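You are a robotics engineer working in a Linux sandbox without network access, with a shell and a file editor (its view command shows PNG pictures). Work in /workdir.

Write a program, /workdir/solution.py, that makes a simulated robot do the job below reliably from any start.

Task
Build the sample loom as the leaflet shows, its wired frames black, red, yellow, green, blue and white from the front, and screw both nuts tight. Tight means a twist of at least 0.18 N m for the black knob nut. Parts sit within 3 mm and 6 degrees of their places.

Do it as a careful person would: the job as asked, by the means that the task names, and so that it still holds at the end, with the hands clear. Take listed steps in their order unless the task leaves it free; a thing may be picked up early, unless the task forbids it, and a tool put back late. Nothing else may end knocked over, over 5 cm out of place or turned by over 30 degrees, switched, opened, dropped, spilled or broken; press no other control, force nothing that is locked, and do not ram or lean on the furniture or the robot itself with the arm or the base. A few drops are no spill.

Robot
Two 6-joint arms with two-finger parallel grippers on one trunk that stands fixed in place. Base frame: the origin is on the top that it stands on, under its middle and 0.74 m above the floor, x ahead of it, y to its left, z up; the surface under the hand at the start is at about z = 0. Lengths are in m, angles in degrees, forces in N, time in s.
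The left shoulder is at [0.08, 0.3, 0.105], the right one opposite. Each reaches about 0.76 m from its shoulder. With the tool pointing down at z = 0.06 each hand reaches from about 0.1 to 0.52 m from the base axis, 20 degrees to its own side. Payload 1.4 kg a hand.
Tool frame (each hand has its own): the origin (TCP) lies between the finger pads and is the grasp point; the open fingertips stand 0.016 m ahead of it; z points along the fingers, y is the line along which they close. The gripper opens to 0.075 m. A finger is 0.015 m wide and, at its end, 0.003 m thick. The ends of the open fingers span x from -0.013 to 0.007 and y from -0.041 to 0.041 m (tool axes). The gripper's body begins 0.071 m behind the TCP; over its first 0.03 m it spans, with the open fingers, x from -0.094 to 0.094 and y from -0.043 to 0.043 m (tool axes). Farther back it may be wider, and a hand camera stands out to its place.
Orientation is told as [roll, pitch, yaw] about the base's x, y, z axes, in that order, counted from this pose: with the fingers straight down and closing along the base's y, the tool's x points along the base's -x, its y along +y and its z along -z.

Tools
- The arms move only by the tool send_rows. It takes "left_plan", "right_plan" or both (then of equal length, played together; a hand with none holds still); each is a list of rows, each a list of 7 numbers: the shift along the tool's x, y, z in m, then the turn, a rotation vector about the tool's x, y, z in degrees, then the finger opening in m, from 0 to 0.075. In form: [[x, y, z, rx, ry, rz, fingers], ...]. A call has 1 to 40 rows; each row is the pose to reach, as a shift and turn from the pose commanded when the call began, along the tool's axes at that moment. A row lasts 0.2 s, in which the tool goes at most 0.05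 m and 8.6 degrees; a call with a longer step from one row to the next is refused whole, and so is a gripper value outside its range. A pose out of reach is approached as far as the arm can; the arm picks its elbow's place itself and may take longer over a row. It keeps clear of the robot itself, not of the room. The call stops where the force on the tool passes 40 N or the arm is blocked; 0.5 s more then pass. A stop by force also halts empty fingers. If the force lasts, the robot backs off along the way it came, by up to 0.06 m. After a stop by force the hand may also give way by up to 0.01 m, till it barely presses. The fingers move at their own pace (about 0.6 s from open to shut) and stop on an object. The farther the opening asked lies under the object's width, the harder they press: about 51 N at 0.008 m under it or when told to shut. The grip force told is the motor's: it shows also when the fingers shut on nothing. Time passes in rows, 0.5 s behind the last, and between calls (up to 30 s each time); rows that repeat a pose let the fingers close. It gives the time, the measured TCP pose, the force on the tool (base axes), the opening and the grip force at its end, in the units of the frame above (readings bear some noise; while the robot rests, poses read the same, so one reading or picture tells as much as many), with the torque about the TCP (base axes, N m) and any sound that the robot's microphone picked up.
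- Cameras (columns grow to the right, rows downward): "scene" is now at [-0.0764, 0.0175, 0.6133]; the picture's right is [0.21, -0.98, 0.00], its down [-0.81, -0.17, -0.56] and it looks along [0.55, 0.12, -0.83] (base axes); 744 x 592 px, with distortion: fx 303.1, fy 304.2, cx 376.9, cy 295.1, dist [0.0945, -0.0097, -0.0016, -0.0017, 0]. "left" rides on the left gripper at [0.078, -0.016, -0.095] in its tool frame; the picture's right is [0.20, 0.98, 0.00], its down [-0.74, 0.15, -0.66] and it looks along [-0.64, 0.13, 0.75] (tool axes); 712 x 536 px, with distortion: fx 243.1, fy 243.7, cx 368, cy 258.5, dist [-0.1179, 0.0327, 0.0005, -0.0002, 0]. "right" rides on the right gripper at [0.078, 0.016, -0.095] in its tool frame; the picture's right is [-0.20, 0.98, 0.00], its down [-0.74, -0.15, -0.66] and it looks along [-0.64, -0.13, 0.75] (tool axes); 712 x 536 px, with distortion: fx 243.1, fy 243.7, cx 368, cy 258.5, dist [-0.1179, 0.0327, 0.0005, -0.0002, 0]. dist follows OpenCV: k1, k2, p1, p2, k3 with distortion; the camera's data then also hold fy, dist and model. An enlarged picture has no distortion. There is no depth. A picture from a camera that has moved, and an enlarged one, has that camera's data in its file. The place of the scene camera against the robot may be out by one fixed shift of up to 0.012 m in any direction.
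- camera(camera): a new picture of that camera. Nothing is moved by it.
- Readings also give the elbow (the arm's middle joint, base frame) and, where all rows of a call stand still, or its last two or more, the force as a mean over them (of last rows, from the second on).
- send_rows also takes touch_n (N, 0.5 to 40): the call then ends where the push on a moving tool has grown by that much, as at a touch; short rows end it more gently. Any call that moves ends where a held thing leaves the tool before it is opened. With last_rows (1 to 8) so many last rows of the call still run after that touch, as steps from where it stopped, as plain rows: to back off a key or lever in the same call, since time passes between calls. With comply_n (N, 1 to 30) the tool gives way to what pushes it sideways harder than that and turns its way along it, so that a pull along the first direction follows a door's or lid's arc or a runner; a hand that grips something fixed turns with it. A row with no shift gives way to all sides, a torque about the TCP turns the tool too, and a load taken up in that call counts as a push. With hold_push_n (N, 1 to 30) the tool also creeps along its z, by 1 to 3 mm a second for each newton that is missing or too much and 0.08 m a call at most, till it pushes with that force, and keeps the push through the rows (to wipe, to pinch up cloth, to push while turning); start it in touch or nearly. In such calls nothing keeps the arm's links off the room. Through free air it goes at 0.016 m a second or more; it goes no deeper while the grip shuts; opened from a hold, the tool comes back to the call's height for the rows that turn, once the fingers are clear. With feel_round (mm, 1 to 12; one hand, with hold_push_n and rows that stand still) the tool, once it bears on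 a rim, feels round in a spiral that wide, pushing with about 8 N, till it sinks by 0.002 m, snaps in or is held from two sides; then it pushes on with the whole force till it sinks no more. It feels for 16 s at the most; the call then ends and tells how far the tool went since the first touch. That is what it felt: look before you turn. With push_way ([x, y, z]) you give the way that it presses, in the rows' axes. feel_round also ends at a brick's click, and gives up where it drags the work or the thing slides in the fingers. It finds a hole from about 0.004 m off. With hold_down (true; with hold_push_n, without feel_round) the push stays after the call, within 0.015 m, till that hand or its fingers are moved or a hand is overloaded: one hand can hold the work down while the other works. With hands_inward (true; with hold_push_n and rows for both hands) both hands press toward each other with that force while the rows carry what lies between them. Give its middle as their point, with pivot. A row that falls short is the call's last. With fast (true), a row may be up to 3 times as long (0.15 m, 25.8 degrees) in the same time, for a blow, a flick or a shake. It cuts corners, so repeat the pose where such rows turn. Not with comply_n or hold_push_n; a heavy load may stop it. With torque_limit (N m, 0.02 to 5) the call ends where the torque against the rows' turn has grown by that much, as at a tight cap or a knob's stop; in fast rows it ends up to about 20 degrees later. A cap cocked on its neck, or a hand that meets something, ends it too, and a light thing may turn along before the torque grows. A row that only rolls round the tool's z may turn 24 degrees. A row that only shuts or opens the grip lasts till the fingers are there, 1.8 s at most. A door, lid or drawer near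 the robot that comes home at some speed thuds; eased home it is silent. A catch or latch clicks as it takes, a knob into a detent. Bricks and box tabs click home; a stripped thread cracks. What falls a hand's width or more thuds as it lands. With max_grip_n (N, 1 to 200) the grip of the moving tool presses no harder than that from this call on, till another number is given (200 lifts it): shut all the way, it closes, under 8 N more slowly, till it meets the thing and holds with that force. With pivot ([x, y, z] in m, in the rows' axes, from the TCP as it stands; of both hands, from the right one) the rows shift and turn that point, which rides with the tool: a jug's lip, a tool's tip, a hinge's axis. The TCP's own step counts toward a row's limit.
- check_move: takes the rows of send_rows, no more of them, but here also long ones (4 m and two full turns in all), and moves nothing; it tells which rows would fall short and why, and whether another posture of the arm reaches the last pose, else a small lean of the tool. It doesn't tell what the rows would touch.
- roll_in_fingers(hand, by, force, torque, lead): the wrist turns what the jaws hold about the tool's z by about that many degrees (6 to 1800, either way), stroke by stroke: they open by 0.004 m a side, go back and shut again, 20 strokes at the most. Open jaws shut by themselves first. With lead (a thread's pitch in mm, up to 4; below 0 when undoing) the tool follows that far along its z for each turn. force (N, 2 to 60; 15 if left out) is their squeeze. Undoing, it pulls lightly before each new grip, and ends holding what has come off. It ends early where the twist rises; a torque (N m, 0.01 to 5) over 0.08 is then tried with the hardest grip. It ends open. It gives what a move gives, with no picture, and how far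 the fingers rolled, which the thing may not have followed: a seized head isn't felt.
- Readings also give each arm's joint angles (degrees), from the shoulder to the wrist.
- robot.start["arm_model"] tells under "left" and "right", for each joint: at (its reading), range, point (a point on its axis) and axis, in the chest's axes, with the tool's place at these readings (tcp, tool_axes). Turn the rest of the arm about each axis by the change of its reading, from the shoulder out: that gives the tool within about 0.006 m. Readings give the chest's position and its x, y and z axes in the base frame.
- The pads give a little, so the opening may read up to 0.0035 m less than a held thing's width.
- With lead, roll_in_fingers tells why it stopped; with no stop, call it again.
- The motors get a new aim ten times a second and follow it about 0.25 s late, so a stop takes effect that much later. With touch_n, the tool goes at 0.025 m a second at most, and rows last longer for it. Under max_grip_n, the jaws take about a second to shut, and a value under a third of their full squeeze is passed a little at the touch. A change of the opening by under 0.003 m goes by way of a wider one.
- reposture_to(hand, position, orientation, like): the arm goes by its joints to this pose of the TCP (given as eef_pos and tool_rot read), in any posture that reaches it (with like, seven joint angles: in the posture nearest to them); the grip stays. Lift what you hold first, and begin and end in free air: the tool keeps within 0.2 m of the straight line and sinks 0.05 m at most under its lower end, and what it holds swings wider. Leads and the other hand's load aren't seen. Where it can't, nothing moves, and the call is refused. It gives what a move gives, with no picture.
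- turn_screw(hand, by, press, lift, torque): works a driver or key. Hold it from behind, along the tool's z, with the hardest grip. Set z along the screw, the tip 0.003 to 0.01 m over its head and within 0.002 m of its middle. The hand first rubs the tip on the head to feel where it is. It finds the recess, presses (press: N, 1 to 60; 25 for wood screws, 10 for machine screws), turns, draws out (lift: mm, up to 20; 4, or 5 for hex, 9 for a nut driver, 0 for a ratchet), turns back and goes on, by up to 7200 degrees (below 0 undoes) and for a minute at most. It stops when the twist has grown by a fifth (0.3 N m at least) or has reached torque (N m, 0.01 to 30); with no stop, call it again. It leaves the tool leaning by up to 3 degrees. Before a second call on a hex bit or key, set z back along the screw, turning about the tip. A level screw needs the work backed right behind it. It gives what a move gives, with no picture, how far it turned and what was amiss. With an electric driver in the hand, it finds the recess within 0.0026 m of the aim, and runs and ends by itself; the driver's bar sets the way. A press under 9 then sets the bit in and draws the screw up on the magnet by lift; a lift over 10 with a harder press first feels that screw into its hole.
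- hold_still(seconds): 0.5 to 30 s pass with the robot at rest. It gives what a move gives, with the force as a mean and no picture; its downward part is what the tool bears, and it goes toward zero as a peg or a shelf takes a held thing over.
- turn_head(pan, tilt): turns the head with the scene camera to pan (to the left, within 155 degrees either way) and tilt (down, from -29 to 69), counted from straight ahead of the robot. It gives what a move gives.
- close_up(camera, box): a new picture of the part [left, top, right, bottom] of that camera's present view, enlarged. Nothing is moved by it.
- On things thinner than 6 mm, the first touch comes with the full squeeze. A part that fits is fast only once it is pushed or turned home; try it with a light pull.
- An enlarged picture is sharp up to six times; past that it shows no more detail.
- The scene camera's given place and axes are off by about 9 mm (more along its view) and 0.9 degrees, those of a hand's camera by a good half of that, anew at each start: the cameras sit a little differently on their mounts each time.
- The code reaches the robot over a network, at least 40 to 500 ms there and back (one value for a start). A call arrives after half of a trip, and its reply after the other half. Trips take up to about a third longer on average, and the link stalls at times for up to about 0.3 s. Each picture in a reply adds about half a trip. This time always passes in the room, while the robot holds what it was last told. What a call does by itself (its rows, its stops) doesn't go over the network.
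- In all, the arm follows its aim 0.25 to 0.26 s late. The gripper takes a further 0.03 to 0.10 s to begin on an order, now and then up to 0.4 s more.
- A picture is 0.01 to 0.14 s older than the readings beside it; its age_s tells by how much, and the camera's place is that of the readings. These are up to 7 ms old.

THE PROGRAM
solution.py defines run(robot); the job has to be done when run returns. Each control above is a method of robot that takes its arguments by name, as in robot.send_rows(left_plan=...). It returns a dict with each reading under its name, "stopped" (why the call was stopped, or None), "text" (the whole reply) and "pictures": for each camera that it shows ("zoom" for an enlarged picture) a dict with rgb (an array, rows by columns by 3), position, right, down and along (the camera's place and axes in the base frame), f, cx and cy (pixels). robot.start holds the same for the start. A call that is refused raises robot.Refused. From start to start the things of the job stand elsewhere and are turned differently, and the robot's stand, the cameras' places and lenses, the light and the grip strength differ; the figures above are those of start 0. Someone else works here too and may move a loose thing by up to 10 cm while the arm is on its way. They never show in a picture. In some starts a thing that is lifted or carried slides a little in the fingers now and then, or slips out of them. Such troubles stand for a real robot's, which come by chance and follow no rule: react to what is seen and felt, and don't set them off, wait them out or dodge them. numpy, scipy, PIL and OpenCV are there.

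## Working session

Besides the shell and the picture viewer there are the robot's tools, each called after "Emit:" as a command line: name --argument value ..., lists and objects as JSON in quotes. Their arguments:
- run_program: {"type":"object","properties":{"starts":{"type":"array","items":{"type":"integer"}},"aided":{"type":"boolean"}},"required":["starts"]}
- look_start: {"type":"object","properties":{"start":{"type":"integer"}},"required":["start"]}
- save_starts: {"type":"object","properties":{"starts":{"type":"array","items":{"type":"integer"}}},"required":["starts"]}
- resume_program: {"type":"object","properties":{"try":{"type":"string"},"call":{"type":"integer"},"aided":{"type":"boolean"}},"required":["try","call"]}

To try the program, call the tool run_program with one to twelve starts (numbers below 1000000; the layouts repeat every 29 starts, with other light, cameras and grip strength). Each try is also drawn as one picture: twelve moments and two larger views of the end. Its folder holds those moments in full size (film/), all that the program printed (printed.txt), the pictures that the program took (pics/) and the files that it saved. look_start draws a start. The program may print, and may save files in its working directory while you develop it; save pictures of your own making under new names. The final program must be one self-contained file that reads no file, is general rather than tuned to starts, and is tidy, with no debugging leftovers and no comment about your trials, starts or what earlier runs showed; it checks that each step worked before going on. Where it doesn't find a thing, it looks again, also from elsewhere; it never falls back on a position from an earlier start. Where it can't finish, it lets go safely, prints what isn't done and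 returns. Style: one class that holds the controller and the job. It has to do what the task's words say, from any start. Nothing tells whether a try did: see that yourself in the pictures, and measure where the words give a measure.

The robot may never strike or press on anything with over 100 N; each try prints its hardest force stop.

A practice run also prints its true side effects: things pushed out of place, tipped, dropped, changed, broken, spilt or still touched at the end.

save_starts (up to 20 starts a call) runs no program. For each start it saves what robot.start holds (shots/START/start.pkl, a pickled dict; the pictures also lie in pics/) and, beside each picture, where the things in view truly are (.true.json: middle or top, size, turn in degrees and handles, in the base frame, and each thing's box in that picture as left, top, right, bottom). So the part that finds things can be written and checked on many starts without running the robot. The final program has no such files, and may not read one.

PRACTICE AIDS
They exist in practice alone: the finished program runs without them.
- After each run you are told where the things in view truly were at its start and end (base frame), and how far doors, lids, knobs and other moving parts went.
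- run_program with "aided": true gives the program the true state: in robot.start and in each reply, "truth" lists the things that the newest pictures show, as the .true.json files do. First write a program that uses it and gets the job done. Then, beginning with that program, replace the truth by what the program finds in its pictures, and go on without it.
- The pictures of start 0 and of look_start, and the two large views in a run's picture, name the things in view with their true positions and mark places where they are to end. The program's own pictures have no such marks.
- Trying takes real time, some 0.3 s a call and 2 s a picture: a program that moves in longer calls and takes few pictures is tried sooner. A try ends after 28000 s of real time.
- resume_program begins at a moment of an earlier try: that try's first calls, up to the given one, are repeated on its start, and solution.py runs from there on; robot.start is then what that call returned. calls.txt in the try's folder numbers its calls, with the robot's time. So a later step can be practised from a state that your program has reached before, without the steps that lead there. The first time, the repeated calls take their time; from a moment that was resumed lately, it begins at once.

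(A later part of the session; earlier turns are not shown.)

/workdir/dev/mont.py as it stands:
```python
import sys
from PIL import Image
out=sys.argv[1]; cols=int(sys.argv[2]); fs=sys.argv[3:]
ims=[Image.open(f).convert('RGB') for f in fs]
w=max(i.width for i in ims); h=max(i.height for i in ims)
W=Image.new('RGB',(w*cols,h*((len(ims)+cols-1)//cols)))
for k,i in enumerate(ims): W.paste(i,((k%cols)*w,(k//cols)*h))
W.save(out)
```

Emit:
run_program --starts '[0]'

```text
start 0: the program ran to its end; ended at 22 s after 10 calls; force stops 0; side effects: none; picture: runs/005_start0/film.png
truly, at the start (base frame, m): loom base middle [0.391, 0.103, 0.078], turned -90.0 degrees; loom side frame middle [0.355, 0.474, 0.064], turned -90.0 degrees; loom side frame middle [0.355, 0.422, 0.064], turned -90.0 degrees; red heddle shaft middle [0.457, -0.142, 0.047], turned -90.0 degrees; yellow heddle shaft middle [0.352, -0.142, 0.047], turned -90.0 degrees; green heddle shaft middle [0.492, -0.142, 0.047], turned -90.0 degrees; blue heddle shaft middle [0.422, -0.142, 0.047], turned -90.0 degrees; black reed middle [0.527, -0.142, 0.047], turned -90.0 degrees; white raddle middle [0.387, -0.142, 0.047], turned -90.0 degrees; purple warp beam middle [0.3, -0.16, 0.016], turned -89.0 degrees; bare cloth beam middle [0.165, -0.063, 0.016], turned 120.0 degrees; cross bar middle [0.305, 0.316, 0.008], turned 0.0 degrees; cross bar middle [0.22, 0.369, 0.008], turned -178.0 degrees; top rail middle [0.331, 0.264, 0.006], turned 0.0 degrees; black knob nut middle [0.398, 0.363, 0.008], turned -113.0 degrees; black knob nut middle [0.452, 0.356, 0.008], turned -70.0 degrees
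truly, at the end (base frame, m): loom base middle [0.391, 0.103, 0.078], turned -90.0 degrees; loom side frame middle [0.355, 0.474, 0.064], turned -90.0 degrees; loom side frame middle [0.355, 0.422, 0.064], turned -90.0 degrees; red heddle shaft middle [0.457, -0.142, 0.047], turned -90.0 degrees; yellow heddle shaft middle [0.352, -0.142, 0.047], turned -90.0 degrees; green heddle shaft middle [0.492, -0.142, 0.047], turned -90.0 degrees; blue heddle shaft middle [0.422, -0.142, 0.047], turned -90.0 degrees; black reed middle [0.527, -0.142, 0.047], turned -90.0 degrees; white raddle middle [0.387, -0.142, 0.047], turned -90.0 degrees; purple warp beam middle [0.3, -0.16, 0.016], turned -89.0 degrees; bare cloth beam middle [0.165, -0.063, 0.016], turned 120.0 degrees; cross bar middle [0.305, 0.316, 0.008], turned 0.0 degrees; cross bar middle [0.22, 0.369, 0.008], turned -178.0 degrees; top rail middle [0.331, 0.264, 0.006], turned 0.0 degrees; black knob nut middle [0.398, 0.363, 0.008], turned -113.0 degrees; black knob nut middle [0.452, 0.356, 0.008], turned -70.0 degrees
1505]
left_tool_rot: [-0.5, 1.6, -0.1]
left_wrist_force: [0.9, 0.1, 0.5]
left_ft_torque: [-0.01, 0.02, 0.02]
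left_grip_width: 0.0749
left_gripper_force: 0.0
left_joint angles: [0.6, 7.1, 0.0, 91.5, 83.0, 89.5, 0.5]
left_elbow: [0.1129, 0.2989, 0.3669]
right_eef_pos: [0.3969, -0.2947, 0.1239]
right_tool_rot: [0.5, 0.9, 0.0]
right_wrist_force: [-0.9, -0.5, 0.2]
right_ft_torque: [0.02, -0.02, 0.01]
right_grip_width: 0.0749
right_gripper_force: 0.0
right_joint angles: [0.6, 25.4, 0.0, 73.8, 81.7, 89.5, 0.6]
right_elbow: [0.193, -0.299, 0.3431]
chest position: [0.0001, -0.0001, 0.105]
chest axes: [[1.0, 0.0, 0.0], [0.0, 1.0, 0.0], [0.0, 0.0, 1.0]]
head pan, tilt: [20.0, 50.0]
== send_rows 0.71 s real [] None
t: 19.8
left_eef_pos: [0.3134, 0.2953, 0.1505]
left_tool_rot: [-0.4, 1.6, -0.2]
left_wrist_force: [0.3, 0.7, 1.3]
left_mean force: [1.6, 0.2, 0.51]
left_ft_torque: [-0.05, 0.03, -0.01]
left_grip_width: 0.0
left_gripper_force: 35.2
left_joint angles: [0.7, 7.1, 0.0, 91.5, 83.0, 89.5, 0.5]
left_elbow: [0.1129, 0.2989, 0.3669]
right_eef_pos: [0.3969, -0.2947, 0.1239]
right_tool_rot: [0.5, 0.9, 0.0]
right_wrist_force: [0.1, -0.7, 0.1]
right_mean force: [0.17, 0.0, 0.11]
right_ft_torque: [-0.02, 0.01, 0.0]
right_grip_width: 0.0749
right_gripper_force: 0.0
right_joint angles: [0.6, 25.4, 0.0, 73.8, 81.7, 89.5, 0.6]
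right_elbow: [0.193, -0.299, 0.3431]
left joints allow a turn about the tool's z of: [120.0, -120.0]
chest position: [0.0001, -0.0001, 0.105]
chest axes: [[1.0, 0.0, 0.0], [0.0, 1.0, 0.0], [0.0, 0.0, 1.0]]
head pan, tilt: [20.0, 50.0]
== roll_in_fingers 1.26 s real [] the jaws are shut, and hold nothing
t: 21.9
left_eef_pos: [0.3133, 0.2953, 0.1505]
left_tool_rot: [-0.4, 1.6, -0.2]
left_wrist_force: [0.4, 0.3, 0.8]
left_mean force: [1.16, 0.12, 0.33]
left_ft_torque: [-0.01, 0.02, 0.0]
left_grip_width: 0.0
left_gripper_force: 35.5
left_joint angles: [0.7, 7.1, 0.0, 91.5, 83.0, 89.5, 0.5]
left_elbow: [0.1129, 0.2989, 0.3669]
right_eef_pos: [0.3969, -0.2947, 0.1239]
right_tool_rot: [0.5, 0.9, 0.0]
right_wrist_force: [-1.0, 1.3, 0.0]
right_mean force: [-0.06, 0.12, 0.02]
right_ft_torque: [0.0, 0.01, 0.01]
right_grip_width: 0.0749
right_gripper_force: 0.2
right_joint angles: [0.6, 25.4, 0.0, 73.8, 81.7, 89.5, 0.6]
right_elbow: [0.193, -0.299, 0.3431]
chest position: [0.0001, -0.0001, 0.105]
chest axes: [[1.0, 0.0, 0.0], [0.0, 1.0, 0.0], [0.0, 0.0, 1.0]]
head pan, tilt: [20.0, 50.0]
fingers rolled: 0.0
strokes: 0
stopped: the jaws are shut, and hold nothing
```

```bash
cd /workdir; d=$(ls -d runs/* | tail -1); cat $d/printed.txt; ls $d/pics
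```

```text
/workdir/runs/005_start0 ['.link', 'solution.py', 'printed.txt', 'pics'] 2 3.13.15 (main, Aug  5 2026, 12:25:43) [GCC 15.3.0]
== send_rows 0.75 s real [] None
t: 1.4
left_eef_pos: [0.3912, 0.2955, 0.1492]
left_tool_rot: [-0.5, 1.1, 0.0]
left_wrist_force: [-1.0, 0.1, -1.8]
left_ft_torque: [0.0, -0.03, 0.0]
left_grip_width: 0.0749
left_gripper_force: 0.1
left_joint angles: [0.5, 24.9, 0.0, 68.7, 87.4, 89.5, 0.5]
left_elbow: [0.1911, 0.2991, 0.3441]
left hand out of reach, approached as far as the arm can: row 4 (row 4: joint 4 at its end (1 is at the shoulder); short by 0.012 m and 0.0 degrees)
right_eef_pos: [0.3969, -0.2947, 0.1239]
right_tool_rot: [0.5, 0.9, 0.0]
right_wrist_force: [-1.3, 0.9, -0.6]
right_ft_torque: [-0.03, 0.01, 0.02]
right_grip_width: 0.0749
right_gripper_force: 0.1
right_joint angles: [0.6, 25.4, 0.0, 73.8, 81.7, 89.5, 0.6]
right_elbow: [0.193, -0.299, 0.3431]
left joints allow a turn about the tool's z of: [120.0, -120.0]
chest position: [0.0001, -0.0001, 0.105]
chest axes: [[1.0, 0.0, 0.0], [0.0, 1.0, 0.0], [0.0, 0.0, 1.0]]
head pan, tilt: [11.8, 55.7]
dict_keys(['stopped', 'text', 't', 'left_eef_pos', 'left_tool_rot', 'left_wrist_force', 'left_ft_torque', 'left_grip_width', 'left_gripper_force', 'left_joint angles', 'left_elbow', 'left hand out of reach, approached as far as the arm can', 'right_eef_pos', 'right_tool_rot', 'right_wrist_force', 'right_ft_torque', 'right_grip_width', 'right_gripper_force', 'right_joint angles', 'right_elbow', "left joints allow a turn about the tool's z of", 'chest position', 'chest axes', 'head pan, tilt', 'pictures'])
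== send_rows 0.87 s real [] None
t: 2.8
left_eef_pos: [0.3913, 0.2955, 0.1493]
left_tool_rot: [-0.5, 1.1, 0.1]
left_wrist_force: [-2.4, -0.4, -1.1]
left_mean force: [-1.35, -0.15, -0.91]
left_ft_torque: [-0.01, -0.01, 0.02]
left_grip_width: 0.0749
left_gripper_force: 0.3
left_joint angles: [0.5, 25.0, 0.0, 68.7, 87.4, 89.5, 0.5]
left_elbow: [0.1911, 0.2991, 0.3441]
right_eef_pos: [0.3969, -0.2947, 0.1239]
right_tool_rot: [0.5, 0.9, 0.0]
right_wrist_force: [-0.7, 0.1, -0.6]
right_mean force: [0.07, -0.25, -0.2]
right_ft_torque: [0.03, -0.01, 0.04]
right_grip_width: 0.0749
right_gripper_force: 0.1
right_joint angles: [0.6, 25.4, 0.0, 73.8, 81.7, 89.5, 0.6]
right_elbow: [0.193, -0.299, 0.3431]
left joints allow a turn about the tool's z of: [120.0, -120.0]
chest position: [0.0001, -0.0001, 0.105]
chest axes: [[1.0, 0.0, 0.0], [0.0, 1.0, 0.0], [0.0, 0.0, 1.0]]
head pan, tilt: [11.8, 55.7]
== send_rows 4.71 s real [] None
t: 11.4
left_eef_pos: [0.3136, 0.2955, 0.1507]
left_tool_rot: [-0.5, 1.6, -0.1]
left_wrist_force: [1.0, -0.1, -0.1]
left_ft_torque: [0.0, 0.02, -0.01]
left_grip_width: 0.0749
left_gripper_force: 0.1
left_joint angles: [0.7, 7.1, 0.0, 91.4, 83.0, 89.5, 0.5]
left_elbow: [0.1129, 0.2989, 0.3669]
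right_eef_pos: [0.3969, -0.2947, 0.1239]
right_tool_rot: [0.5, 0.9, 0.0]
right_wrist_force: [-0.2, 0.7, 0.2]
right_ft_torque: [0.01, 0.0, 0.02]
right_grip_width: 0.0749
right_gripper_force: 0.0
right_joint angles: [0.6, 25.4, 0.0, 73.8, 81.7, 89.5, 0.6]
right_elbow: [0.193, -0.299, 0.3431]
left joints allow a turn about the tool's z of: [120.0, -120.0]
chest position: [0.0001, -0.0001, 0.105]
chest axes: [[1.0, 0.0, 0.0], [0.0, 1.0, 0.0], [0.0, 0.0, 1.0]]
head pan, tilt: [11.8, 55.7]
== hold_still 3.45 s real [] None
t: 17.0
left_eef_pos: [0.3135, 0.2956, 0.1506]
left_tool_rot: [-0.5, 1.6, -0.1]
left_wrist_force: [1.0, 0.4, 0.2]
left_mean force: [1.08, 0.14, 0.33]
left_ft_torque: [0.01, 0.03, -0.01]
left_grip_width: 0.0749
left_gripper_force: 0.0
left_joint angles: [0.6, 7.1, 0.0, 91.5, 83.0, 89.5, 0.5]
left_elbow: [0.1129, 0.2989, 0.3669]
right_eef_pos: [0.3969, -0.2947, 0.1239]
right_tool_rot: [0.5, 0.9, 0.0]
right_wrist_force: [-0.8, -1.1, 0.4]
right_mean force: [0.12, 0.1, 0.07]
right_ft_torque: [0.02, 0.04, -0.02]
right_grip_width: 0.0749
right_gripper_force: 0.1
right_joint angles: [0.6, 25.4, 0.0, 73.8, 81.7, 89.5, 0.6]
right_elbow: [0.193, -0.299, 0.3431]
chest position: [0.0001, -0.0001, 0.105]
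chest axes: [[1.0, 0.0, 0.0], [0.0, 1.0, 0.0], [0.0, 0.0, 1.0]]
head pan, tilt: [11.8, 55.7]
== camera 2.3 s real ['left'] None
taken
== close_up 1.12 s real ['zoom'] None
1.64 times; it has an f, cx and cy of its own
== check_move 0.19 s real [] None
left hand would fall short: row 1 (row 1: joint 4 at its end (1 is at the shoulder); short by 0.179 m and 0.0 degrees; no clear posture reaches the last pose from here)
dict_keys(['stopped', 'text', 'left hand would fall short', 'pictures'])
== turn_head 0.53 s real [] None
t: 18.6
left_eef_pos: [0.3134, 0.2956, 0.1505]
left_tool_rot: [-0.5, 1.6, -0.1]
left_wrist_force: [0.9, 0.1, 0.5]
left_ft_torque: [-0.01, 0.02, 0.02]
left_grip_width: 0.0749
left_gripper_force: 0.0
left_joint angles: [0.6, 7.1, 0.0, 91.5, 83.0, 89.5, 0.5]
left_elbow: [0.1129, 0.2989, 0.3669]
right_eef_pos: [0.3969, -0.2947, 0.1239]
right_tool_rot: [0.5, 0.9, 0.0]
right_wrist_force: [-0.9, -0.5, 0.2]
right_ft_torque: [0.02, -0.02, 0.01]
right_grip_width: 0.0749
right_gripper_force: 0.0
right_joint angles: [0.6, 25.4, 0.0, 73.8, 81.7, 89.5, 0.6]
right_elbow: [0.193, -0.299, 0.3431]
chest position: [0.0001, -0.0001, 0.105]
chest axes: [[1.0, 0.0, 0.0], [0.0, 1.0, 0.0], [0.0, 0.0, 1.0]]
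head pan, tilt: [20.0, 50.0]
== send_rows 0.71 s real [] None
t: 19.8
left_eef_pos: [0.3134, 0.2953, 0.1505]
left_tool_rot: [-0.4, 1.6, -0.2]
left_wrist_force: [0.3, 0.7, 1.3]
left_mean force: [1.6, 0.2, 0.51]
left_ft_torque: [-0.05, 0.03, -0.01]
left_grip_width: 0.0
left_gripper_force: 35.2
left_joint angles: [0.7, 7.1, 0.0, 91.5, 83.0, 89.5, 0.5]
left_elbow: [0.1129, 0.2989, 0.3669]
right_eef_pos: [0.3969, -0.2947, 0.1239]
right_tool_rot: [0.5, 0.9, 0.0]
right_wrist_force: [0.1, -0.7, 0.1]
right_mean force: [0.17, 0.0, 0.11]
right_ft_torque: [-0.02, 0.01, 0.0]
right_grip_width: 0.0749
right_gripper_force: 0.0
right_joint angles: [0.6, 25.4, 0.0, 73.8, 81.7, 89.5, 0.6]
right_elbow: [0.193, -0.299, 0.3431]
left joints allow a turn about the tool's z of: [120.0, -120.0]
chest position: [0.0001, -0.0001, 0.105]
chest axes: [[1.0, 0.0, 0.0], [0.0, 1.0, 0.0], [0.0, 0.0, 1.0]]
head pan, tilt: [20.0, 50.0]
== roll_in_fingers 1.26 s real [] the jaws are shut, and hold nothing
t: 21.9
left_eef_pos: [0.3133, 0.2953, 0.1505]
left_tool_rot: [-0.4, 1.6, -0.2]
left_wrist_force: [0.4, 0.3, 0.8]
left_mean force: [1.16, 0.12, 0.33]
left_ft_torque: [-0.01, 0.02, 0.0]
left_grip_width: 0.0
left_gripper_force: 35.5
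left_joint angles: [0.7, 7.1, 0.0, 91.5, 83.0, 89.5, 0.5]
left_elbow: [0.1129, 0.2989, 0.3669]
right_eef_pos: [0.3969, -0.2947, 0.1239]
right_tool_rot: [0.5, 0.9, 0.0]
right_wrist_force: [-1.0, 1.3, 0.0]
right_mean force: [-0.06, 0.12, 0.02]
right_ft_torque: [0.0, 0.01, 0.01]
right_grip_width: 0.0749
right_gripper_force: 0.2
right_joint angles: [0.6, 25.4, 0.0, 73.8, 81.7, 89.5, 0.6]
right_elbow: [0.193, -0.299, 0.3431]
chest position: [0.0001, -0.0001, 0.105]
chest axes: [[1.0, 0.0, 0.0], [0.0, 1.0, 0.0], [0.0, 0.0, 1.0]]
head pan, tilt: [20.0, 50.0]
fingers rolled: 0.0
strokes: 0
stopped: the jaws are shut, and hold nothing
000_left.json
000_left.png
000_right.json
000_right.png
000_scene.json
000_scene.png
007_left.json
007_left.png
008_zoom.json
008_zoom.png
```

```bash
cd /workdir; cat > dev/k0.py <<'E'
import pickle, numpy as np
from scipy.spatial.transform import Rotation as Ro
np.set_printoptions(precision=4,suppress=True,linewidth=150)
for s in (0,24):
  d=pickle.load(open(f'shots/{s}/start.pkl','rb'))
  for h in ('left','right'):
    m=d['arm_model'][h]
    idx=[0,1,3,4,5,6]
    at=np.radians(np.array(m['at'])[idx]);P=np.array(m['point'])[idx]+d['chest position'];A=np.array(m['axis'])[idx]
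    A/=np.linalg.norm(A,axis=1)[:,None]
    T=np.eye(4);T[:3,:3]=np.array(m['tool_axes']).T;T[:3,3]=np.array(m['tcp'])+d['chest position']
    q=np.radians([0,0,90,90,90,0])
    M=np.eye(4)
    print(s,h)
    for i in range(6):
        print('  ',M[:3,:3]@P[i]+M[:3,3],M[:3,:3]@A[i])
        E=np.eye(4);E[:3,:3]=Ro.from_rotvec(A[i]*(q[i]-at[i])).as_matrix();E[:3,3]=P[i]-E[:3,:3]@P[i]
        M=M@E
    print((M@T)[:3])
    R0=np.diag([-1,1,-1.])
    print(Ro.from_matrix(T[:3,:3]@R0).as_euler('xyz',degrees=True),d[h+'_tool_rot'])
    p=d['pictures'][h]; C=np.eye(4); C[:3,:3]=np.c_[p['right'],p['down'],p['along']];C[:3,3]=p['position']
    print((np.linalg.inv(T)@C)[:3])
E
python3 dev/k0.py
```

```text
0 left
   [0.0601 0.2999 0.0641] [ 0.  0. -1.]
   [0.0801 0.2999 0.105 ] [-0.  1.  0.]
   [0.0801 0.2999 0.369 ] [-0.  1. -0.]
   [0.3251 0.2999 0.4291] [-0.  1. -0.]
   [0.3645 0.3    0.3551] [1.     0.0001 0.0001]
   [0.3251 0.3    0.3197] [-0.0002 -0.      1.    ]
[[-1.     -0.0001  0.0002  0.2811]
 [-0.0001  1.      0.      0.2999]
 [-0.0002  0.     -1.      0.1888]]
[-0.4639  1.404   0.0172] [-0.5, 1.4, 0.0]
[[ 0.2028 -0.7374 -0.6442  0.0765]
 [ 0.9792  0.1539  0.1321 -0.017 ]
 [ 0.0017 -0.6576  0.7533 -0.0943]]
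0 right
   [ 0.0601 -0.3001  0.0641] [0. 0. 1.]
   [ 0.0801 -0.3001  0.105 ] [0. 1. 0.]
   [ 0.0801 -0.3001  0.369 ] [0. 1. 0.]
   [ 0.325 -0.3    0.429] [0. 1. 0.]
   [ 0.3646 -0.3001  0.3551] [-1.      0.      0.0001]
   [ 0.3251 -0.3001  0.3197] [-0. -0. -1.]
[[-1.      0.     -0.      0.2811]
 [ 0.      1.     -0.     -0.3001]
 [ 0.     -0.     -1.      0.1887]]
[ 0.4411  0.9168 -0.0108] [0.4, 0.9, 0.0]
[[-0.203  -0.7378 -0.6437  0.0782]
 [ 0.9791 -0.1524 -0.1341  0.0149]
 [ 0.0009 -0.6576  0.7534 -0.0948]]
24 left
   [0.0599 0.2999 0.064 ] [ 0.  0. -1.]
   [0.0799 0.2999 0.1049] [-0.0001  1.      0.    ]
   [0.0799 0.2999 0.3689] [-0.0001  1.      0.    ]
   [0.3249 0.2999 0.4289] [-0.0001  1.      0.    ]
   [0.3644 0.2999 0.355 ] [1.     0.0001 0.0001]
   [0.3248 0.2999 0.3196] [-0.0001 -0.      1.    ]
[[-1.     -0.0001  0.0001  0.2809]
 [-0.0001  1.      0.      0.3   ]
 [-0.0001  0.     -1.      0.1886]]
[0.3786 0.263  0.1785] [0.4, 0.3, 0.2]
[[ 0.2035 -0.7393 -0.642   0.0774]
 [ 0.979   0.1531  0.134  -0.0146]
 [-0.0008 -0.6558  0.7549 -0.0946]]
24 right
   [ 0.0599 -0.3001  0.064 ] [0. 0. 1.]
   [ 0.0799 -0.3001  0.1049] [-0.0001  1.      0.    ]
   [ 0.0799 -0.3     0.369 ] [-0.0001  1.      0.    ]
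   [ 0.3249 -0.3001  0.429 ] [-0.0001  1.     -0.    ]
   [ 0.3644 -0.3001  0.355 ] [-1.     -0.0001  0.0001]
   [ 0.3249 -0.3     0.3196] [-0.0001  0.     -1.    ]
[[-1.     -0.     -0.0001  0.2808]
 [-0.      1.      0.     -0.3001]
 [ 0.0001  0.     -1.      0.1886]]
[ 0.2917  1.0373 -0.0575] [0.3, 1.0, -0.1]
[[-0.2025 -0.7397 -0.6419  0.0766]
 [ 0.9793 -0.153  -0.1326  0.0162]
 [-0.0001 -0.6555  0.7553 -0.0947]]
```

```bash
cd /workdir; cat > dev/dl.py <<'E'
"""development helpers"""
import numpy as np, pickle, time
from scipy.spatial.transform import Rotation as Ro
np.set_printoptions(precision=4,suppress=True,linewidth=170)
R0=np.diag([-1.,1,-1])
SIDE={'left':1,'right':-1}
def pose(p=(0,0,0),R=None):
    T=np.eye(4); T[:3,3]=p
    if R is not None: T[:3,:3]=R
    return T
def rot(ax,deg): return Ro.from_euler(ax,deg,degrees=True).as_matrix()
def tool(p,yaw=0,tilt=0,roll=0):
    return pose(p,rot('z',yaw)@rot('y',-tilt)@rot('x',roll)@R0)
def inv(T):
    I=np.eye(4); I[:3,:3]=T[:3,:3].T; I[:3,3]=-T[:3,:3].T@T[:3,3]; return I
def rv(R): return Ro.from_matrix(R[:3,:3]).as_rotvec(degrees=True)
LO=np.array([-148,-88,2,-88,-88,-118.]);HI=np.array([148,118,175,88,88,118.])
L1=.264;L2=np.hypot(.245,.06);BETA=np.degrees(np.arctan2(.06,.245));TCP=np.array([.044,0,.1663])
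def fk(h,q):
    a,q2,q3,q4,r,s=q
    p=np.array([.02,0,.105])+rot('y',q2)@[0,0,L1]+rot('y',q2+q3-90)@[.245,0,.06]
    Rp=rot('y',q2+q3+q4-180); p=p+Rp@[0,0,-.074]
    R=Rp@rot('x',r)@rot('z',s)@R0
    p=p+R@TCP
    return pose(rot('z',a)@p+[.06,.3*SIDE[h],0],rot('z',a)@R)
def ik(h,T):
    W=T[:3,3]-T[:3,:3]@TCP-[.06,.3*SIDE[h],0]
    a=np.degrees(np.arctan2(W[1],W[0]))
    ph,r,s=Ro.from_matrix(rot('z',-a)@T[:3,:3]@R0).as_euler('YXZ',degrees=True)
    x=np.hypot(W[0],W[1])+.074*np.sin(np.radians(ph))-.02; z=W[2]+.074*np.cos(np.radians(ph))-.105
    c=(x*x+z*z-L1*L1-L2*L2)/(2*L1*L2)
    if abs(c)>1: return None
    e=np.arccos(c)
    q2=np.degrees(np.arctan2(x,z)-np.arctan2(L2*np.sin(e),L1+L2*c)); q3=np.degrees(e)+BETA
    return np.array([a,q2,q3,ph+180-q2-q3,r,s])
def margin(h,T):
    q=ik(h,T)
    if q is None: return -99
    return min((q-LO).min(),(HI-q).min(),(q[2]-BETA-15))
def read(r,h): return pose(r[h+'_eef_pos'],Ro.from_euler('xyz',r[h+'_tool_rot'],degrees=True).as_matrix()@R0)
def joints(r,h):
    j=r[h+'_joint angles'];s=SIDE[h]
    return np.array([-s*j[0],j[1],j[3],j[4],s*(j[5]-90),s*j[6]])
def campose(p):
    R=np.c_[p['right'],p['down'],p['along']]; u,_,v=np.linalg.svd(R)
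    return pose(p['position'],u@v)
def interp(A,B,t):
    return pose(A[:3,3]*(1-t)+B[:3,3]*t,A[:3,:3]@Ro.from_rotvec(rv(A[:3,:3].T@B[:3,:3])*t,degrees=True).as_matrix())
class Dev:
    def __init__(s,robot):
        s.robot=robot;s.r=robot.start;s.cmd={h:read(s.r,h) for h in SIDE};s.open={h:.075 for h in SIDE};s.log=[]
    def rows(s,h,Ts,op=None,**k):
        if op is not None: s.open[h]=op
        for i in range(0,len(Ts),40):
            I=inv(s.cmd[h]); rows=[[*map(float,(I@T)[:3,3]),*map(float,rv(I@T)),s.open[h]] for T in Ts[i:i+40]]
            s.r=s.robot.send_rows(**{h+'_plan':rows},**k); s.cmd[h]=Ts[i:i+40][-1]
            s.note('rows',h)
            if s.r['stopped'] or any('reach' in x for x in s.r): print('!!',s.r['stopped'],[(x,s.r[x]) for x in s.r if 'reach' in x])
        return s.r
    def note(s,kind,h,**k):
        s.log.append(dict(kind=kind,h=h,cmd={a:b.copy() for a,b in s.cmd.items()},r={a:b for a,b in s.r.items() if a not in('pictures','text')},**k))
    def go(s,h,T,step=.04,turn=7,op=None,hold=0,**k):
        A=s.cmd[h]; n=max(1,int(np.ceil(max(np.linalg.norm(T[:3,3]-A[:3,3])/step,np.linalg.norm(rv(inv(A)@T))/turn))))
        Ts=[interp(A,T,(i+1)/n) for i in range(n)]+[T]*hold
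        m=min(margin(h,X) for X in Ts)
        if m<0: print('MARGIN',m)
        return s.rows(h,Ts,op,**k)
    def jgo(s,h,T,op=None,hold=0):
        a=ik(h,s.cmd[h]);b=ik(h,T);n=1
        while True:
            Ts=[s.cmd[h]]+[fk(h,a+(b-a)*(i+1)/n) for i in range(n)]
            if all(np.linalg.norm((inv(x)@y)[:3,3])<.045 and np.linalg.norm(rv(inv(x)@y))<8 for x,y in zip(Ts,Ts[1:])): break
            n+=1
        return s.rows(h,Ts[1:]+[T]*hold,op)
    def sync(s,h,T):
        s.r=s.robot.reposture_to(hand=h,position=T[:3,3].tolist(),orientation=Ro.from_matrix(T[:3,:3]@R0).as_euler('xyz',degrees=True).tolist()); s.cmd[h]=T; s.note('sync',h)
    def pic(s,c,box=None,tag=''):
        r=s.robot.camera(camera=c) if box is None else s.robot.close_up(camera=c,box=[int(b) for b in box])
        p=r['pictures'][c if box is None else 'zoom']; s.note('pic',c,pic=p,tag=tag,box=box,truth=r.get('truth')); return p
    def save(s): pickle.dump(s.log,open('log.pkl','wb'))
E
cat > dev/reach.py <<'E'
import sys; sys.path.insert(0,'dev')
from dl import *
d=pickle.load(open('shots/24/start.pkl','rb'))
for h in SIDE: print(joints(d,h),ik(h,read(d,h)),(fk(h,joints(d,h))-read(d,h))[:3,3])
print('max z for vertical tool: rows r, cols yaw rel. to radial')
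for tilt in (0,10,20,30):
  print('tilt',tilt)
  for r in np.arange(.15,.66,.05):
    out=[]
    for yaw in (0,30,60,90,110):
        zs=[z for z in np.arange(0,.45,.005) if margin('left',tool((.06+r,.3,z),yaw,tilt))>2]
        out.append(f'{max(zs):.3f}' if zs else '  -  ')
    print(f'{r:.2f}',*out)
E
python3 dev/reach.py
```

```text
[ 58.8   1.8 102.4  75.6   0.4 -58.6] [ 58.736    1.8259 102.3218  75.6678   0.4647 -58.5378] [-0.0001  0.     -0.0003]
[ 0.4 25.5 73.6 82.   0.3 -0.5] [ 0.4553 25.4356 73.6674 81.8941  0.3097 -0.5552] [-0.0002 -0.0004 -0.    ]
max z for vertical tool: rows r, cols yaw rel. to radial
tilt 0
0.15 0.160 0.155 0.150 0.145 0.135
0.20 0.170 0.165 0.165 0.160 0.155
0.25 0.170 0.170 0.170 0.170 0.165
0.30 0.160 0.160 0.165 0.165 0.170
0.35 0.135 0.140 0.145 0.155 0.160
0.40 0.100 0.105 0.120 0.135 0.140
0.45 0.040 0.050 0.070 0.095 0.110
0.50   -     -     -   0.030 0.055
0.55   -     -     -     -     -  
0.60   -     -     -     -     -  
0.65   -     -     -     -     -  
tilt 10
0.15 0.185 0.180 0.165 0.140 0.125
0.20 0.200 0.195 0.180 0.160 0.140
0.25 0.205 0.200 0.185 0.165 0.150
0.30 0.205 0.200 0.185 0.165 0.150
0.35 0.190 0.185 0.170 0.155 0.140
0.40 0.165 0.160 0.150 0.130 0.115
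0.45 0.120 0.120 0.110 0.095 0.080
0.50 0.030 0.030 0.030 0.030 0.020
0.55   -     -     -     -     -  
0.60   -     -     -     -     -  
0.65   -     -     -     -     -  
tilt 20
0.15 0.215 0.205 0.170 0.130   -  
0.20 0.240 0.225 0.190 0.150 0.120
0.25 0.250 0.235 0.205 0.160 0.130
0.30 0.250 0.240 0.205 0.155 0.125
0.35 0.240 0.230 0.195 0.145 0.115
0.40 0.220 0.210 0.175 0.125 0.090
0.45 0.190 0.175 0.145 0.090 0.045
0.50 0.120 0.110 0.080 0.025   -  
0.55 0.010   -     -     -     -  
0.60   -     -     -     -     -  
0.65   -     -     -     -     -  
tilt 30
0.15 0.255 0.225 0.165 0.110   -  
0.20 0.280 0.255 0.195 0.130   -  
0.25 0.295 0.275 0.215 0.145   -  
0.30 0.300 0.280 0.220 0.145   -  
0.35 0.290 0.275 0.220 0.135   -  
0.40 0.275 0.260 0.205 0.115   -  
0.45 0.245 0.230 0.175 0.080   -  
0.50 0.190 0.175 0.120 0.010   -  
0.55 0.115 0.095 0.005   -     -  
0.60   -     -     -     -     -  
0.65   -     -     -     -     -  
```

```bash
cd /workdir; cat >> dev/dl.py <<'E'
import cv2
def project(p,X,C=None):
    C=campose(p) if C is None else C
    Y=(np.atleast_2d(X)-C[:3,3])@C[:3,:3]; x=Y[:,0]/Y[:,2];y=Y[:,1]/Y[:,2]
    if 'dist' in p and p['dist'] is not None:
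        k1,k2,p1,p2,k3=p['dist'];r=x*x+y*y;g=1+r*(k1+r*(k2+r*k3))
        x,y=x*g+2*p1*x*y+p2*(r+2*x*x),y*g+p1*(r+2*y*y)+2*p2*x*y
    return np.c_[p['f']*x+p['cx'],p.get('fy',p['f'])*y+p['cy']]
def corners(c,s): return np.array([[c[0]+a*s[0]/2,c[1]+b*s[1]/2,c[2]+d*s[2]/2] for a in(-1,1) for b in(-1,1) for d in (-1,1)])
def boxof(p,X,m=20):
    u=project(p,X);H,W=p['rgb'].shape[:2]
    return [max(0,u[:,0].min()-m),max(0,u[:,1].min()-m),min(W,u[:,0].max()+m),min(H,u[:,1].max()+m)]
E
cat > solution.py <<'E'
import sys; sys.path.insert(0,'/workdir/dev')
from dl import *
def run(robot):
    d=Dev(robot)
    try:
        L,R='left','right'
        def look(h,T,things,tag):
            d.go(h,T,hold=2); p=d.pic(h,tag=tag)
            print(tag,(inv(read(d.r,h))@campose(p))[:3,3],rv(inv(read(d.r,h))@campose(p)))
            for c,s in things: d.pic(h,boxof(p,corners(c,s)),tag)
        d.go(L,tool((.37,.295,.17),0,10))
        d.go(L,tool((.33,.17,.16),0,10))
        side=((.355,.272,.064),(.248,.012,.115))
        look(L,tool((.33,.15,.10),70,10),[side,((.29,.272,.064),(.12,.012,.115)),((.42,.272,.064),(.12,.012,.115))],'side')
        look(L,tool((.28,.16,.07),50,15),[side,((.29,.272,.064),(.12,.012,.115))],'side2')
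        look(L,tool((.36,.15,.06),0,0),[((.40,.114,.006),(.04,.04,.012)),((.399,.202,.008),(.03,.03,.016)),((.33,.19,.008),(.04,.016,.016))],'small')
        d.go(L,tool((.24,.1,.13),-20,10))
        base=((.38,-.057,.01),(.274,.23,.02))
        look(L,tool((.24,-.04,.12),-20,10),[base,((.26,.01,.015),(.05,.05,.02)),((.387,.043,.14),(.02,.02,.04))],'base')
        look(L,tool((.36,-.04,.10),-20,0),[((.49,.0,.015),(.05,.05,.02)),((.387,.043,.02),(.03,.03,.04))],'base2')
        d.go(L,tool((.24,-.04,.13),-20,10))
        look(L,tool((.16,-.09,.06),-50,0),[((.159,-.104,.008),(.1,.13,.016))],'bar')
        d.go(L,tool((.2,.0,.14),-30,0))
        d.go(L,tool((.25,.3,.17),0,10))
        d.go(R,tool((.37,-.295,.15),0,10))
        d.go(R,tool((.28,-.292,.15),0,10))
        look(R,tool((.28,-.292,.11),0,20),[((.352,-.292,.047),(.01,.162,.082)),((.352,-.35,.047),(.01,.06,.082)),((.352,-.292,.075),(.01,.04,.03))],'frames')
        look(R,tool((.38,-.292,.12),0,0),[((.36,-.292,.06),(.06,.162,.04))],'frames2')
        look(R,tool((.29,-.40,.07),0,0),[((.296,-.394,.016),(.04,.166,.032))],'warp')
        look(R,tool((.19,-.35,.07),0,0),[((.15,-.349,.016),(.05,.166,.032))],'cloth')
        d.go(R,tool((.22,-.12,.13),70,0))
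        d.go(L,tool((.20,.07,.11),0,0))
        d.pic(R,tag='grip'); p=d.pic('scene',tag='grip')
        d.pic('scene',boxof(p,corners((.2,.07,.18),(.2,.12,.2)),0),'grip')
        d.go(R,tool((.22,-.13,.16),60,40),hold=1); d.pic(R,tag='grip')
        for op in (.075,.04,.012,0):
            d.go(L,d.cmd[L],op=op,hold=3); d.pic(L,tag=f'open{op}')
    finally: d.save()
E
```

```text
(no output)
```

Emit:
run_program --starts '[3]'

```text
start 3: the program ran to its end; ended at 52 s after 63 calls; force stops 0; side effects: none; picture: runs/006_start3/film.png
truly, at the start (base frame, m): loom base middle [0.38, -0.057, 0.078], turned -94.0 degrees; loom side frame middle [0.355, 0.324, 0.064], turned -90.0 degrees; loom side frame middle [0.355, 0.272, 0.064], turned -90.0 degrees; red heddle shaft middle [0.457, -0.292, 0.047], turned -90.0 degrees; yellow heddle shaft middle [0.352, -0.292, 0.047], turned -90.0 degrees; green heddle shaft middle [0.492, -0.292, 0.047], turned -90.0 degrees; blue heddle shaft middle [0.422, -0.292, 0.047], turned -90.0 degrees; black reed middle [0.527, -0.292, 0.047], turned -90.0 degrees; white raddle middle [0.387, -0.292, 0.047], turned -90.0 degrees; purple warp beam middle [0.296, -0.394, 0.016], turned 97.0 degrees; bare cloth beam middle [0.15, -0.349, 0.016], turned 80.0 degrees; cross bar middle [0.159, -0.104, 0.008], turned -52.0 degrees; cross bar middle [0.263, 0.182, 0.008], turned 10.0 degrees; top rail middle [0.305, 0.114, 0.006], turned 3.0 degrees; black knob nut middle [0.399, 0.202, 0.008], turned -108.0 degrees; black knob nut middle [0.462, 0.132, 0.008], turned -78.0 degrees
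truly, at the end (base frame, m): loom base middle [0.38, -0.057, 0.078], turned -94.0 degrees; loom side frame middle [0.355, 0.324, 0.064], turned -90.0 degrees; loom side frame middle [0.355, 0.272, 0.064], turned -90.0 degrees; red heddle shaft middle [0.457, -0.292, 0.047], turned -90.0 degrees; yellow heddle shaft middle [0.353, -0.295, 0.047], turned -90.0 degrees; green heddle shaft middle [0.492, -0.292, 0.047], turned -90.0 degrees; blue heddle shaft middle [0.422, -0.292, 0.047], turned -90.0 degrees; black reed middle [0.527, -0.292, 0.047], turned -90.0 degrees; white raddle middle [0.387, -0.292, 0.047], turned -90.0 degrees; purple warp beam middle [0.296, -0.394, 0.016], turned 97.0 degrees; bare cloth beam middle [0.15, -0.349, 0.016], turned 80.0 degrees; cross bar middle [0.159, -0.104, 0.008], turned -52.0 degrees; cross bar middle [0.263, 0.182, 0.008], turned 10.0 degrees; top rail middle [0.305, 0.114, 0.006], turned 3.0 degrees; black knob nut middle [0.399, 0.202, 0.008], turned -108.0 degrees
side [ 0.0769 -0.0165 -0.0943] [-34.2825 -27.9439  74.7361]
side2 [ 0.0767 -0.0162 -0.0939] [-34.3563 -27.9807  74.6887]
small [ 0.0769 -0.0151 -0.0947] [-34.322  -28.035   74.7032]
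base [ 0.0772 -0.0151 -0.0944] [-34.2725 -27.9807  74.7202]
MARGIN -99
!! None [('left hand out of reach, approached as far as the arm can', 'row 3 (row 3: joint 4 at its end (1 is at the shoulder); short by 0.004 m and 1.0 degrees)')]
base2 [ 0.0769 -0.0147 -0.0947] [-34.4107 -27.9194  74.5781]
MARGIN -3.2626904877194534
bar [ 0.0781 -0.0147 -0.0942] [-34.3058 -28.0212  74.739 ]
frames [ 0.077   0.016  -0.0946] [-29.4123 -36.2903  96.8309]
frames2 [ 0.0768  0.0158 -0.0946] [-29.4649 -36.266   96.8037]
warp [ 0.0769  0.016  -0.0946] [-29.5214 -36.2182  96.7651]
cloth [ 0.0769  0.0159 -0.0946] [-29.487  -36.3032  96.7786]
!! None [('left hand out of reach, approached as far as the arm can', 'row 7 (row 7: the arm would meet the other arm; short by 0.012 m and 0.0 degrees)')]
```

```bash
cd /workdir; d=$(ls -d runs/* | tail -1); ls $d/pics/*.png | tr '\n' ' ' | sed "s#$d/pics/##g"
```

```text
000_left.png 000_right.png 000_scene.png 005_left.png 006_zoom.png 007_zoom.png 008_zoom.png 010_left.png 011_zoom.png 012_zoom.png 015_left.png 016_zoom.png 017_zoom.png 018_zoom.png 021_left.png 022_zoom.png 023_zoom.png 024_zoom.png 027_left.png 028_zoom.png 029_zoom.png 032_left.png 033_zoom.png 041_right.png 042_zoom.png 043_zoom.png 044_zoom.png 046_right.png 047_zoom.png 049_right.png 050_zoom.png 053_right.png 054_zoom.png 058_right.png 059_scene.png 060_zoom.png 062_right.png 064_left.png 067_left.png 069_left.png 071_left.png 
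```

```bash
cd /workdir; P=runs/006_start3/pics; python3 dev/mont.py dev/a.png 3 $P/005_left.png $P/00[6-8]_zoom.png $P/011_zoom.png $P/012_zoom.png; python3 dev/mont.py dev/b.png 3 $P/041_right.png $P/04[2-4]_zoom.png $P/046_right.png $P/047_zoom.png
```

```text
(no output)
```

View /workdir/dev/a.png

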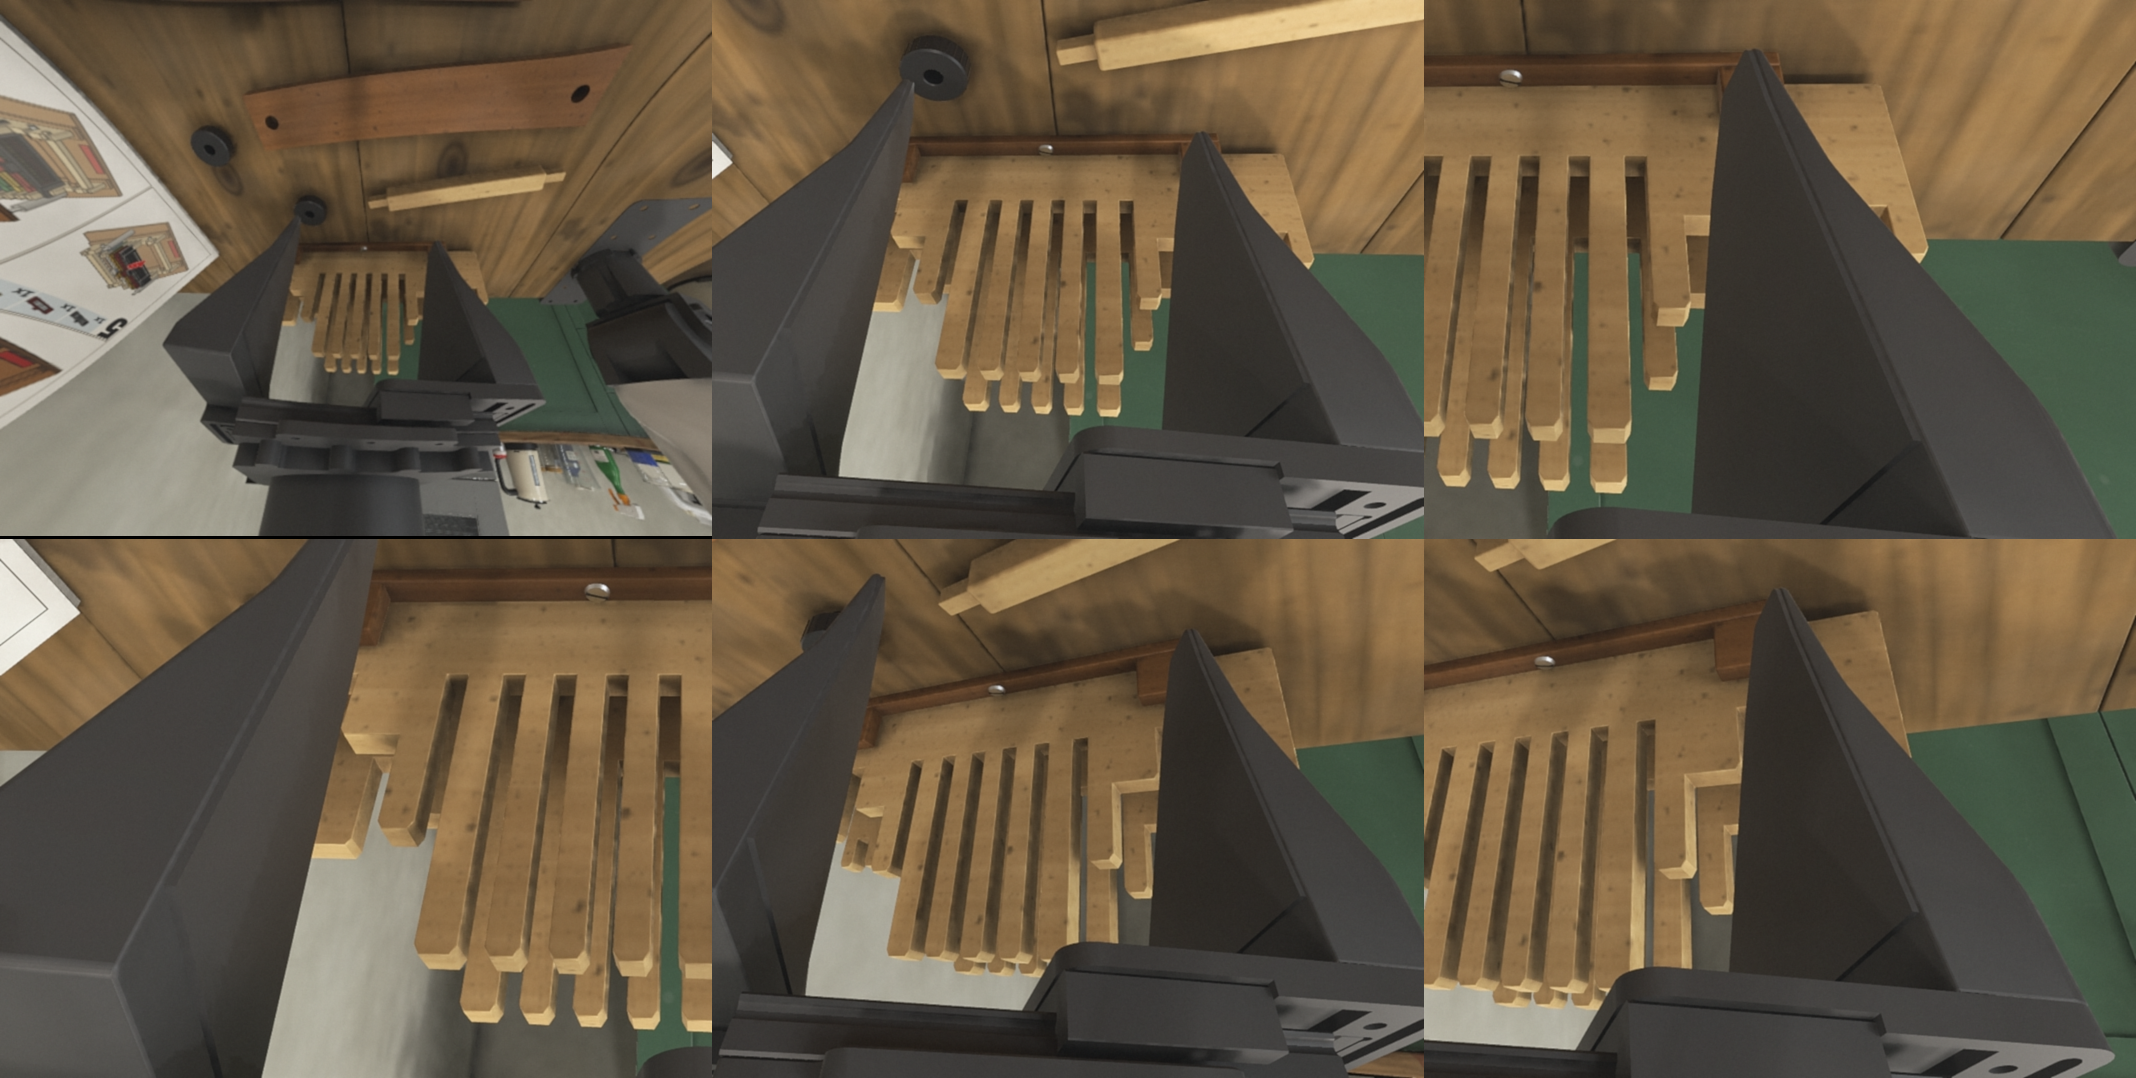

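View /workdir/dev/b.png

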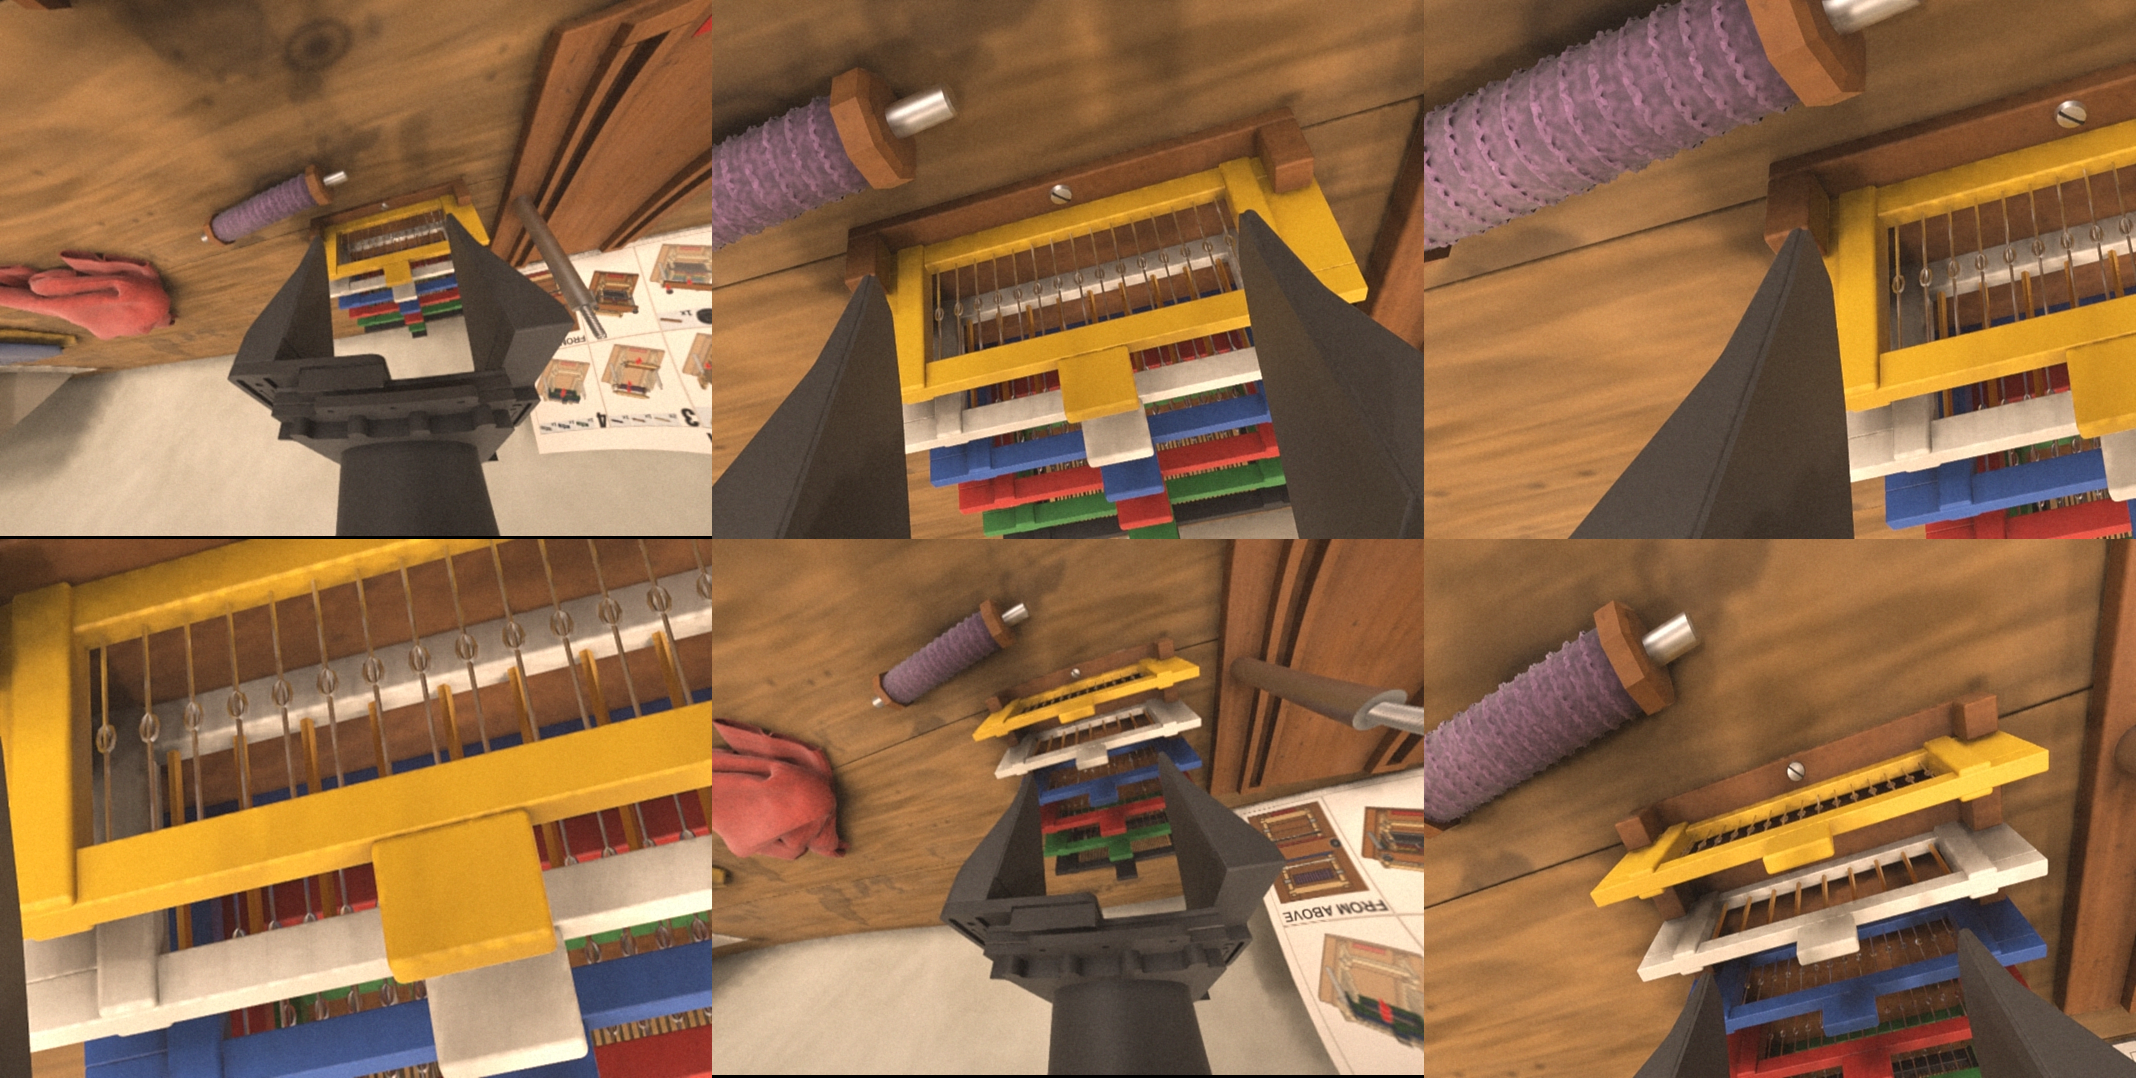

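```bash
cd /workdir; P=runs/006_start3/pics; python3 dev/mont.py dev/a.png 3 $P/016_zoom.png $P/017_zoom.png $P/018_zoom.png $P/021_left.png $P/023_zoom.png $P/024_zoom.png; python3 dev/mont.py dev/b.png 3 $P/054_zoom.png $P/058_right.png $P/060_zoom.png $P/062_right.png $P/067_left.png $P/071_left.png
```

```text
(no output)
```

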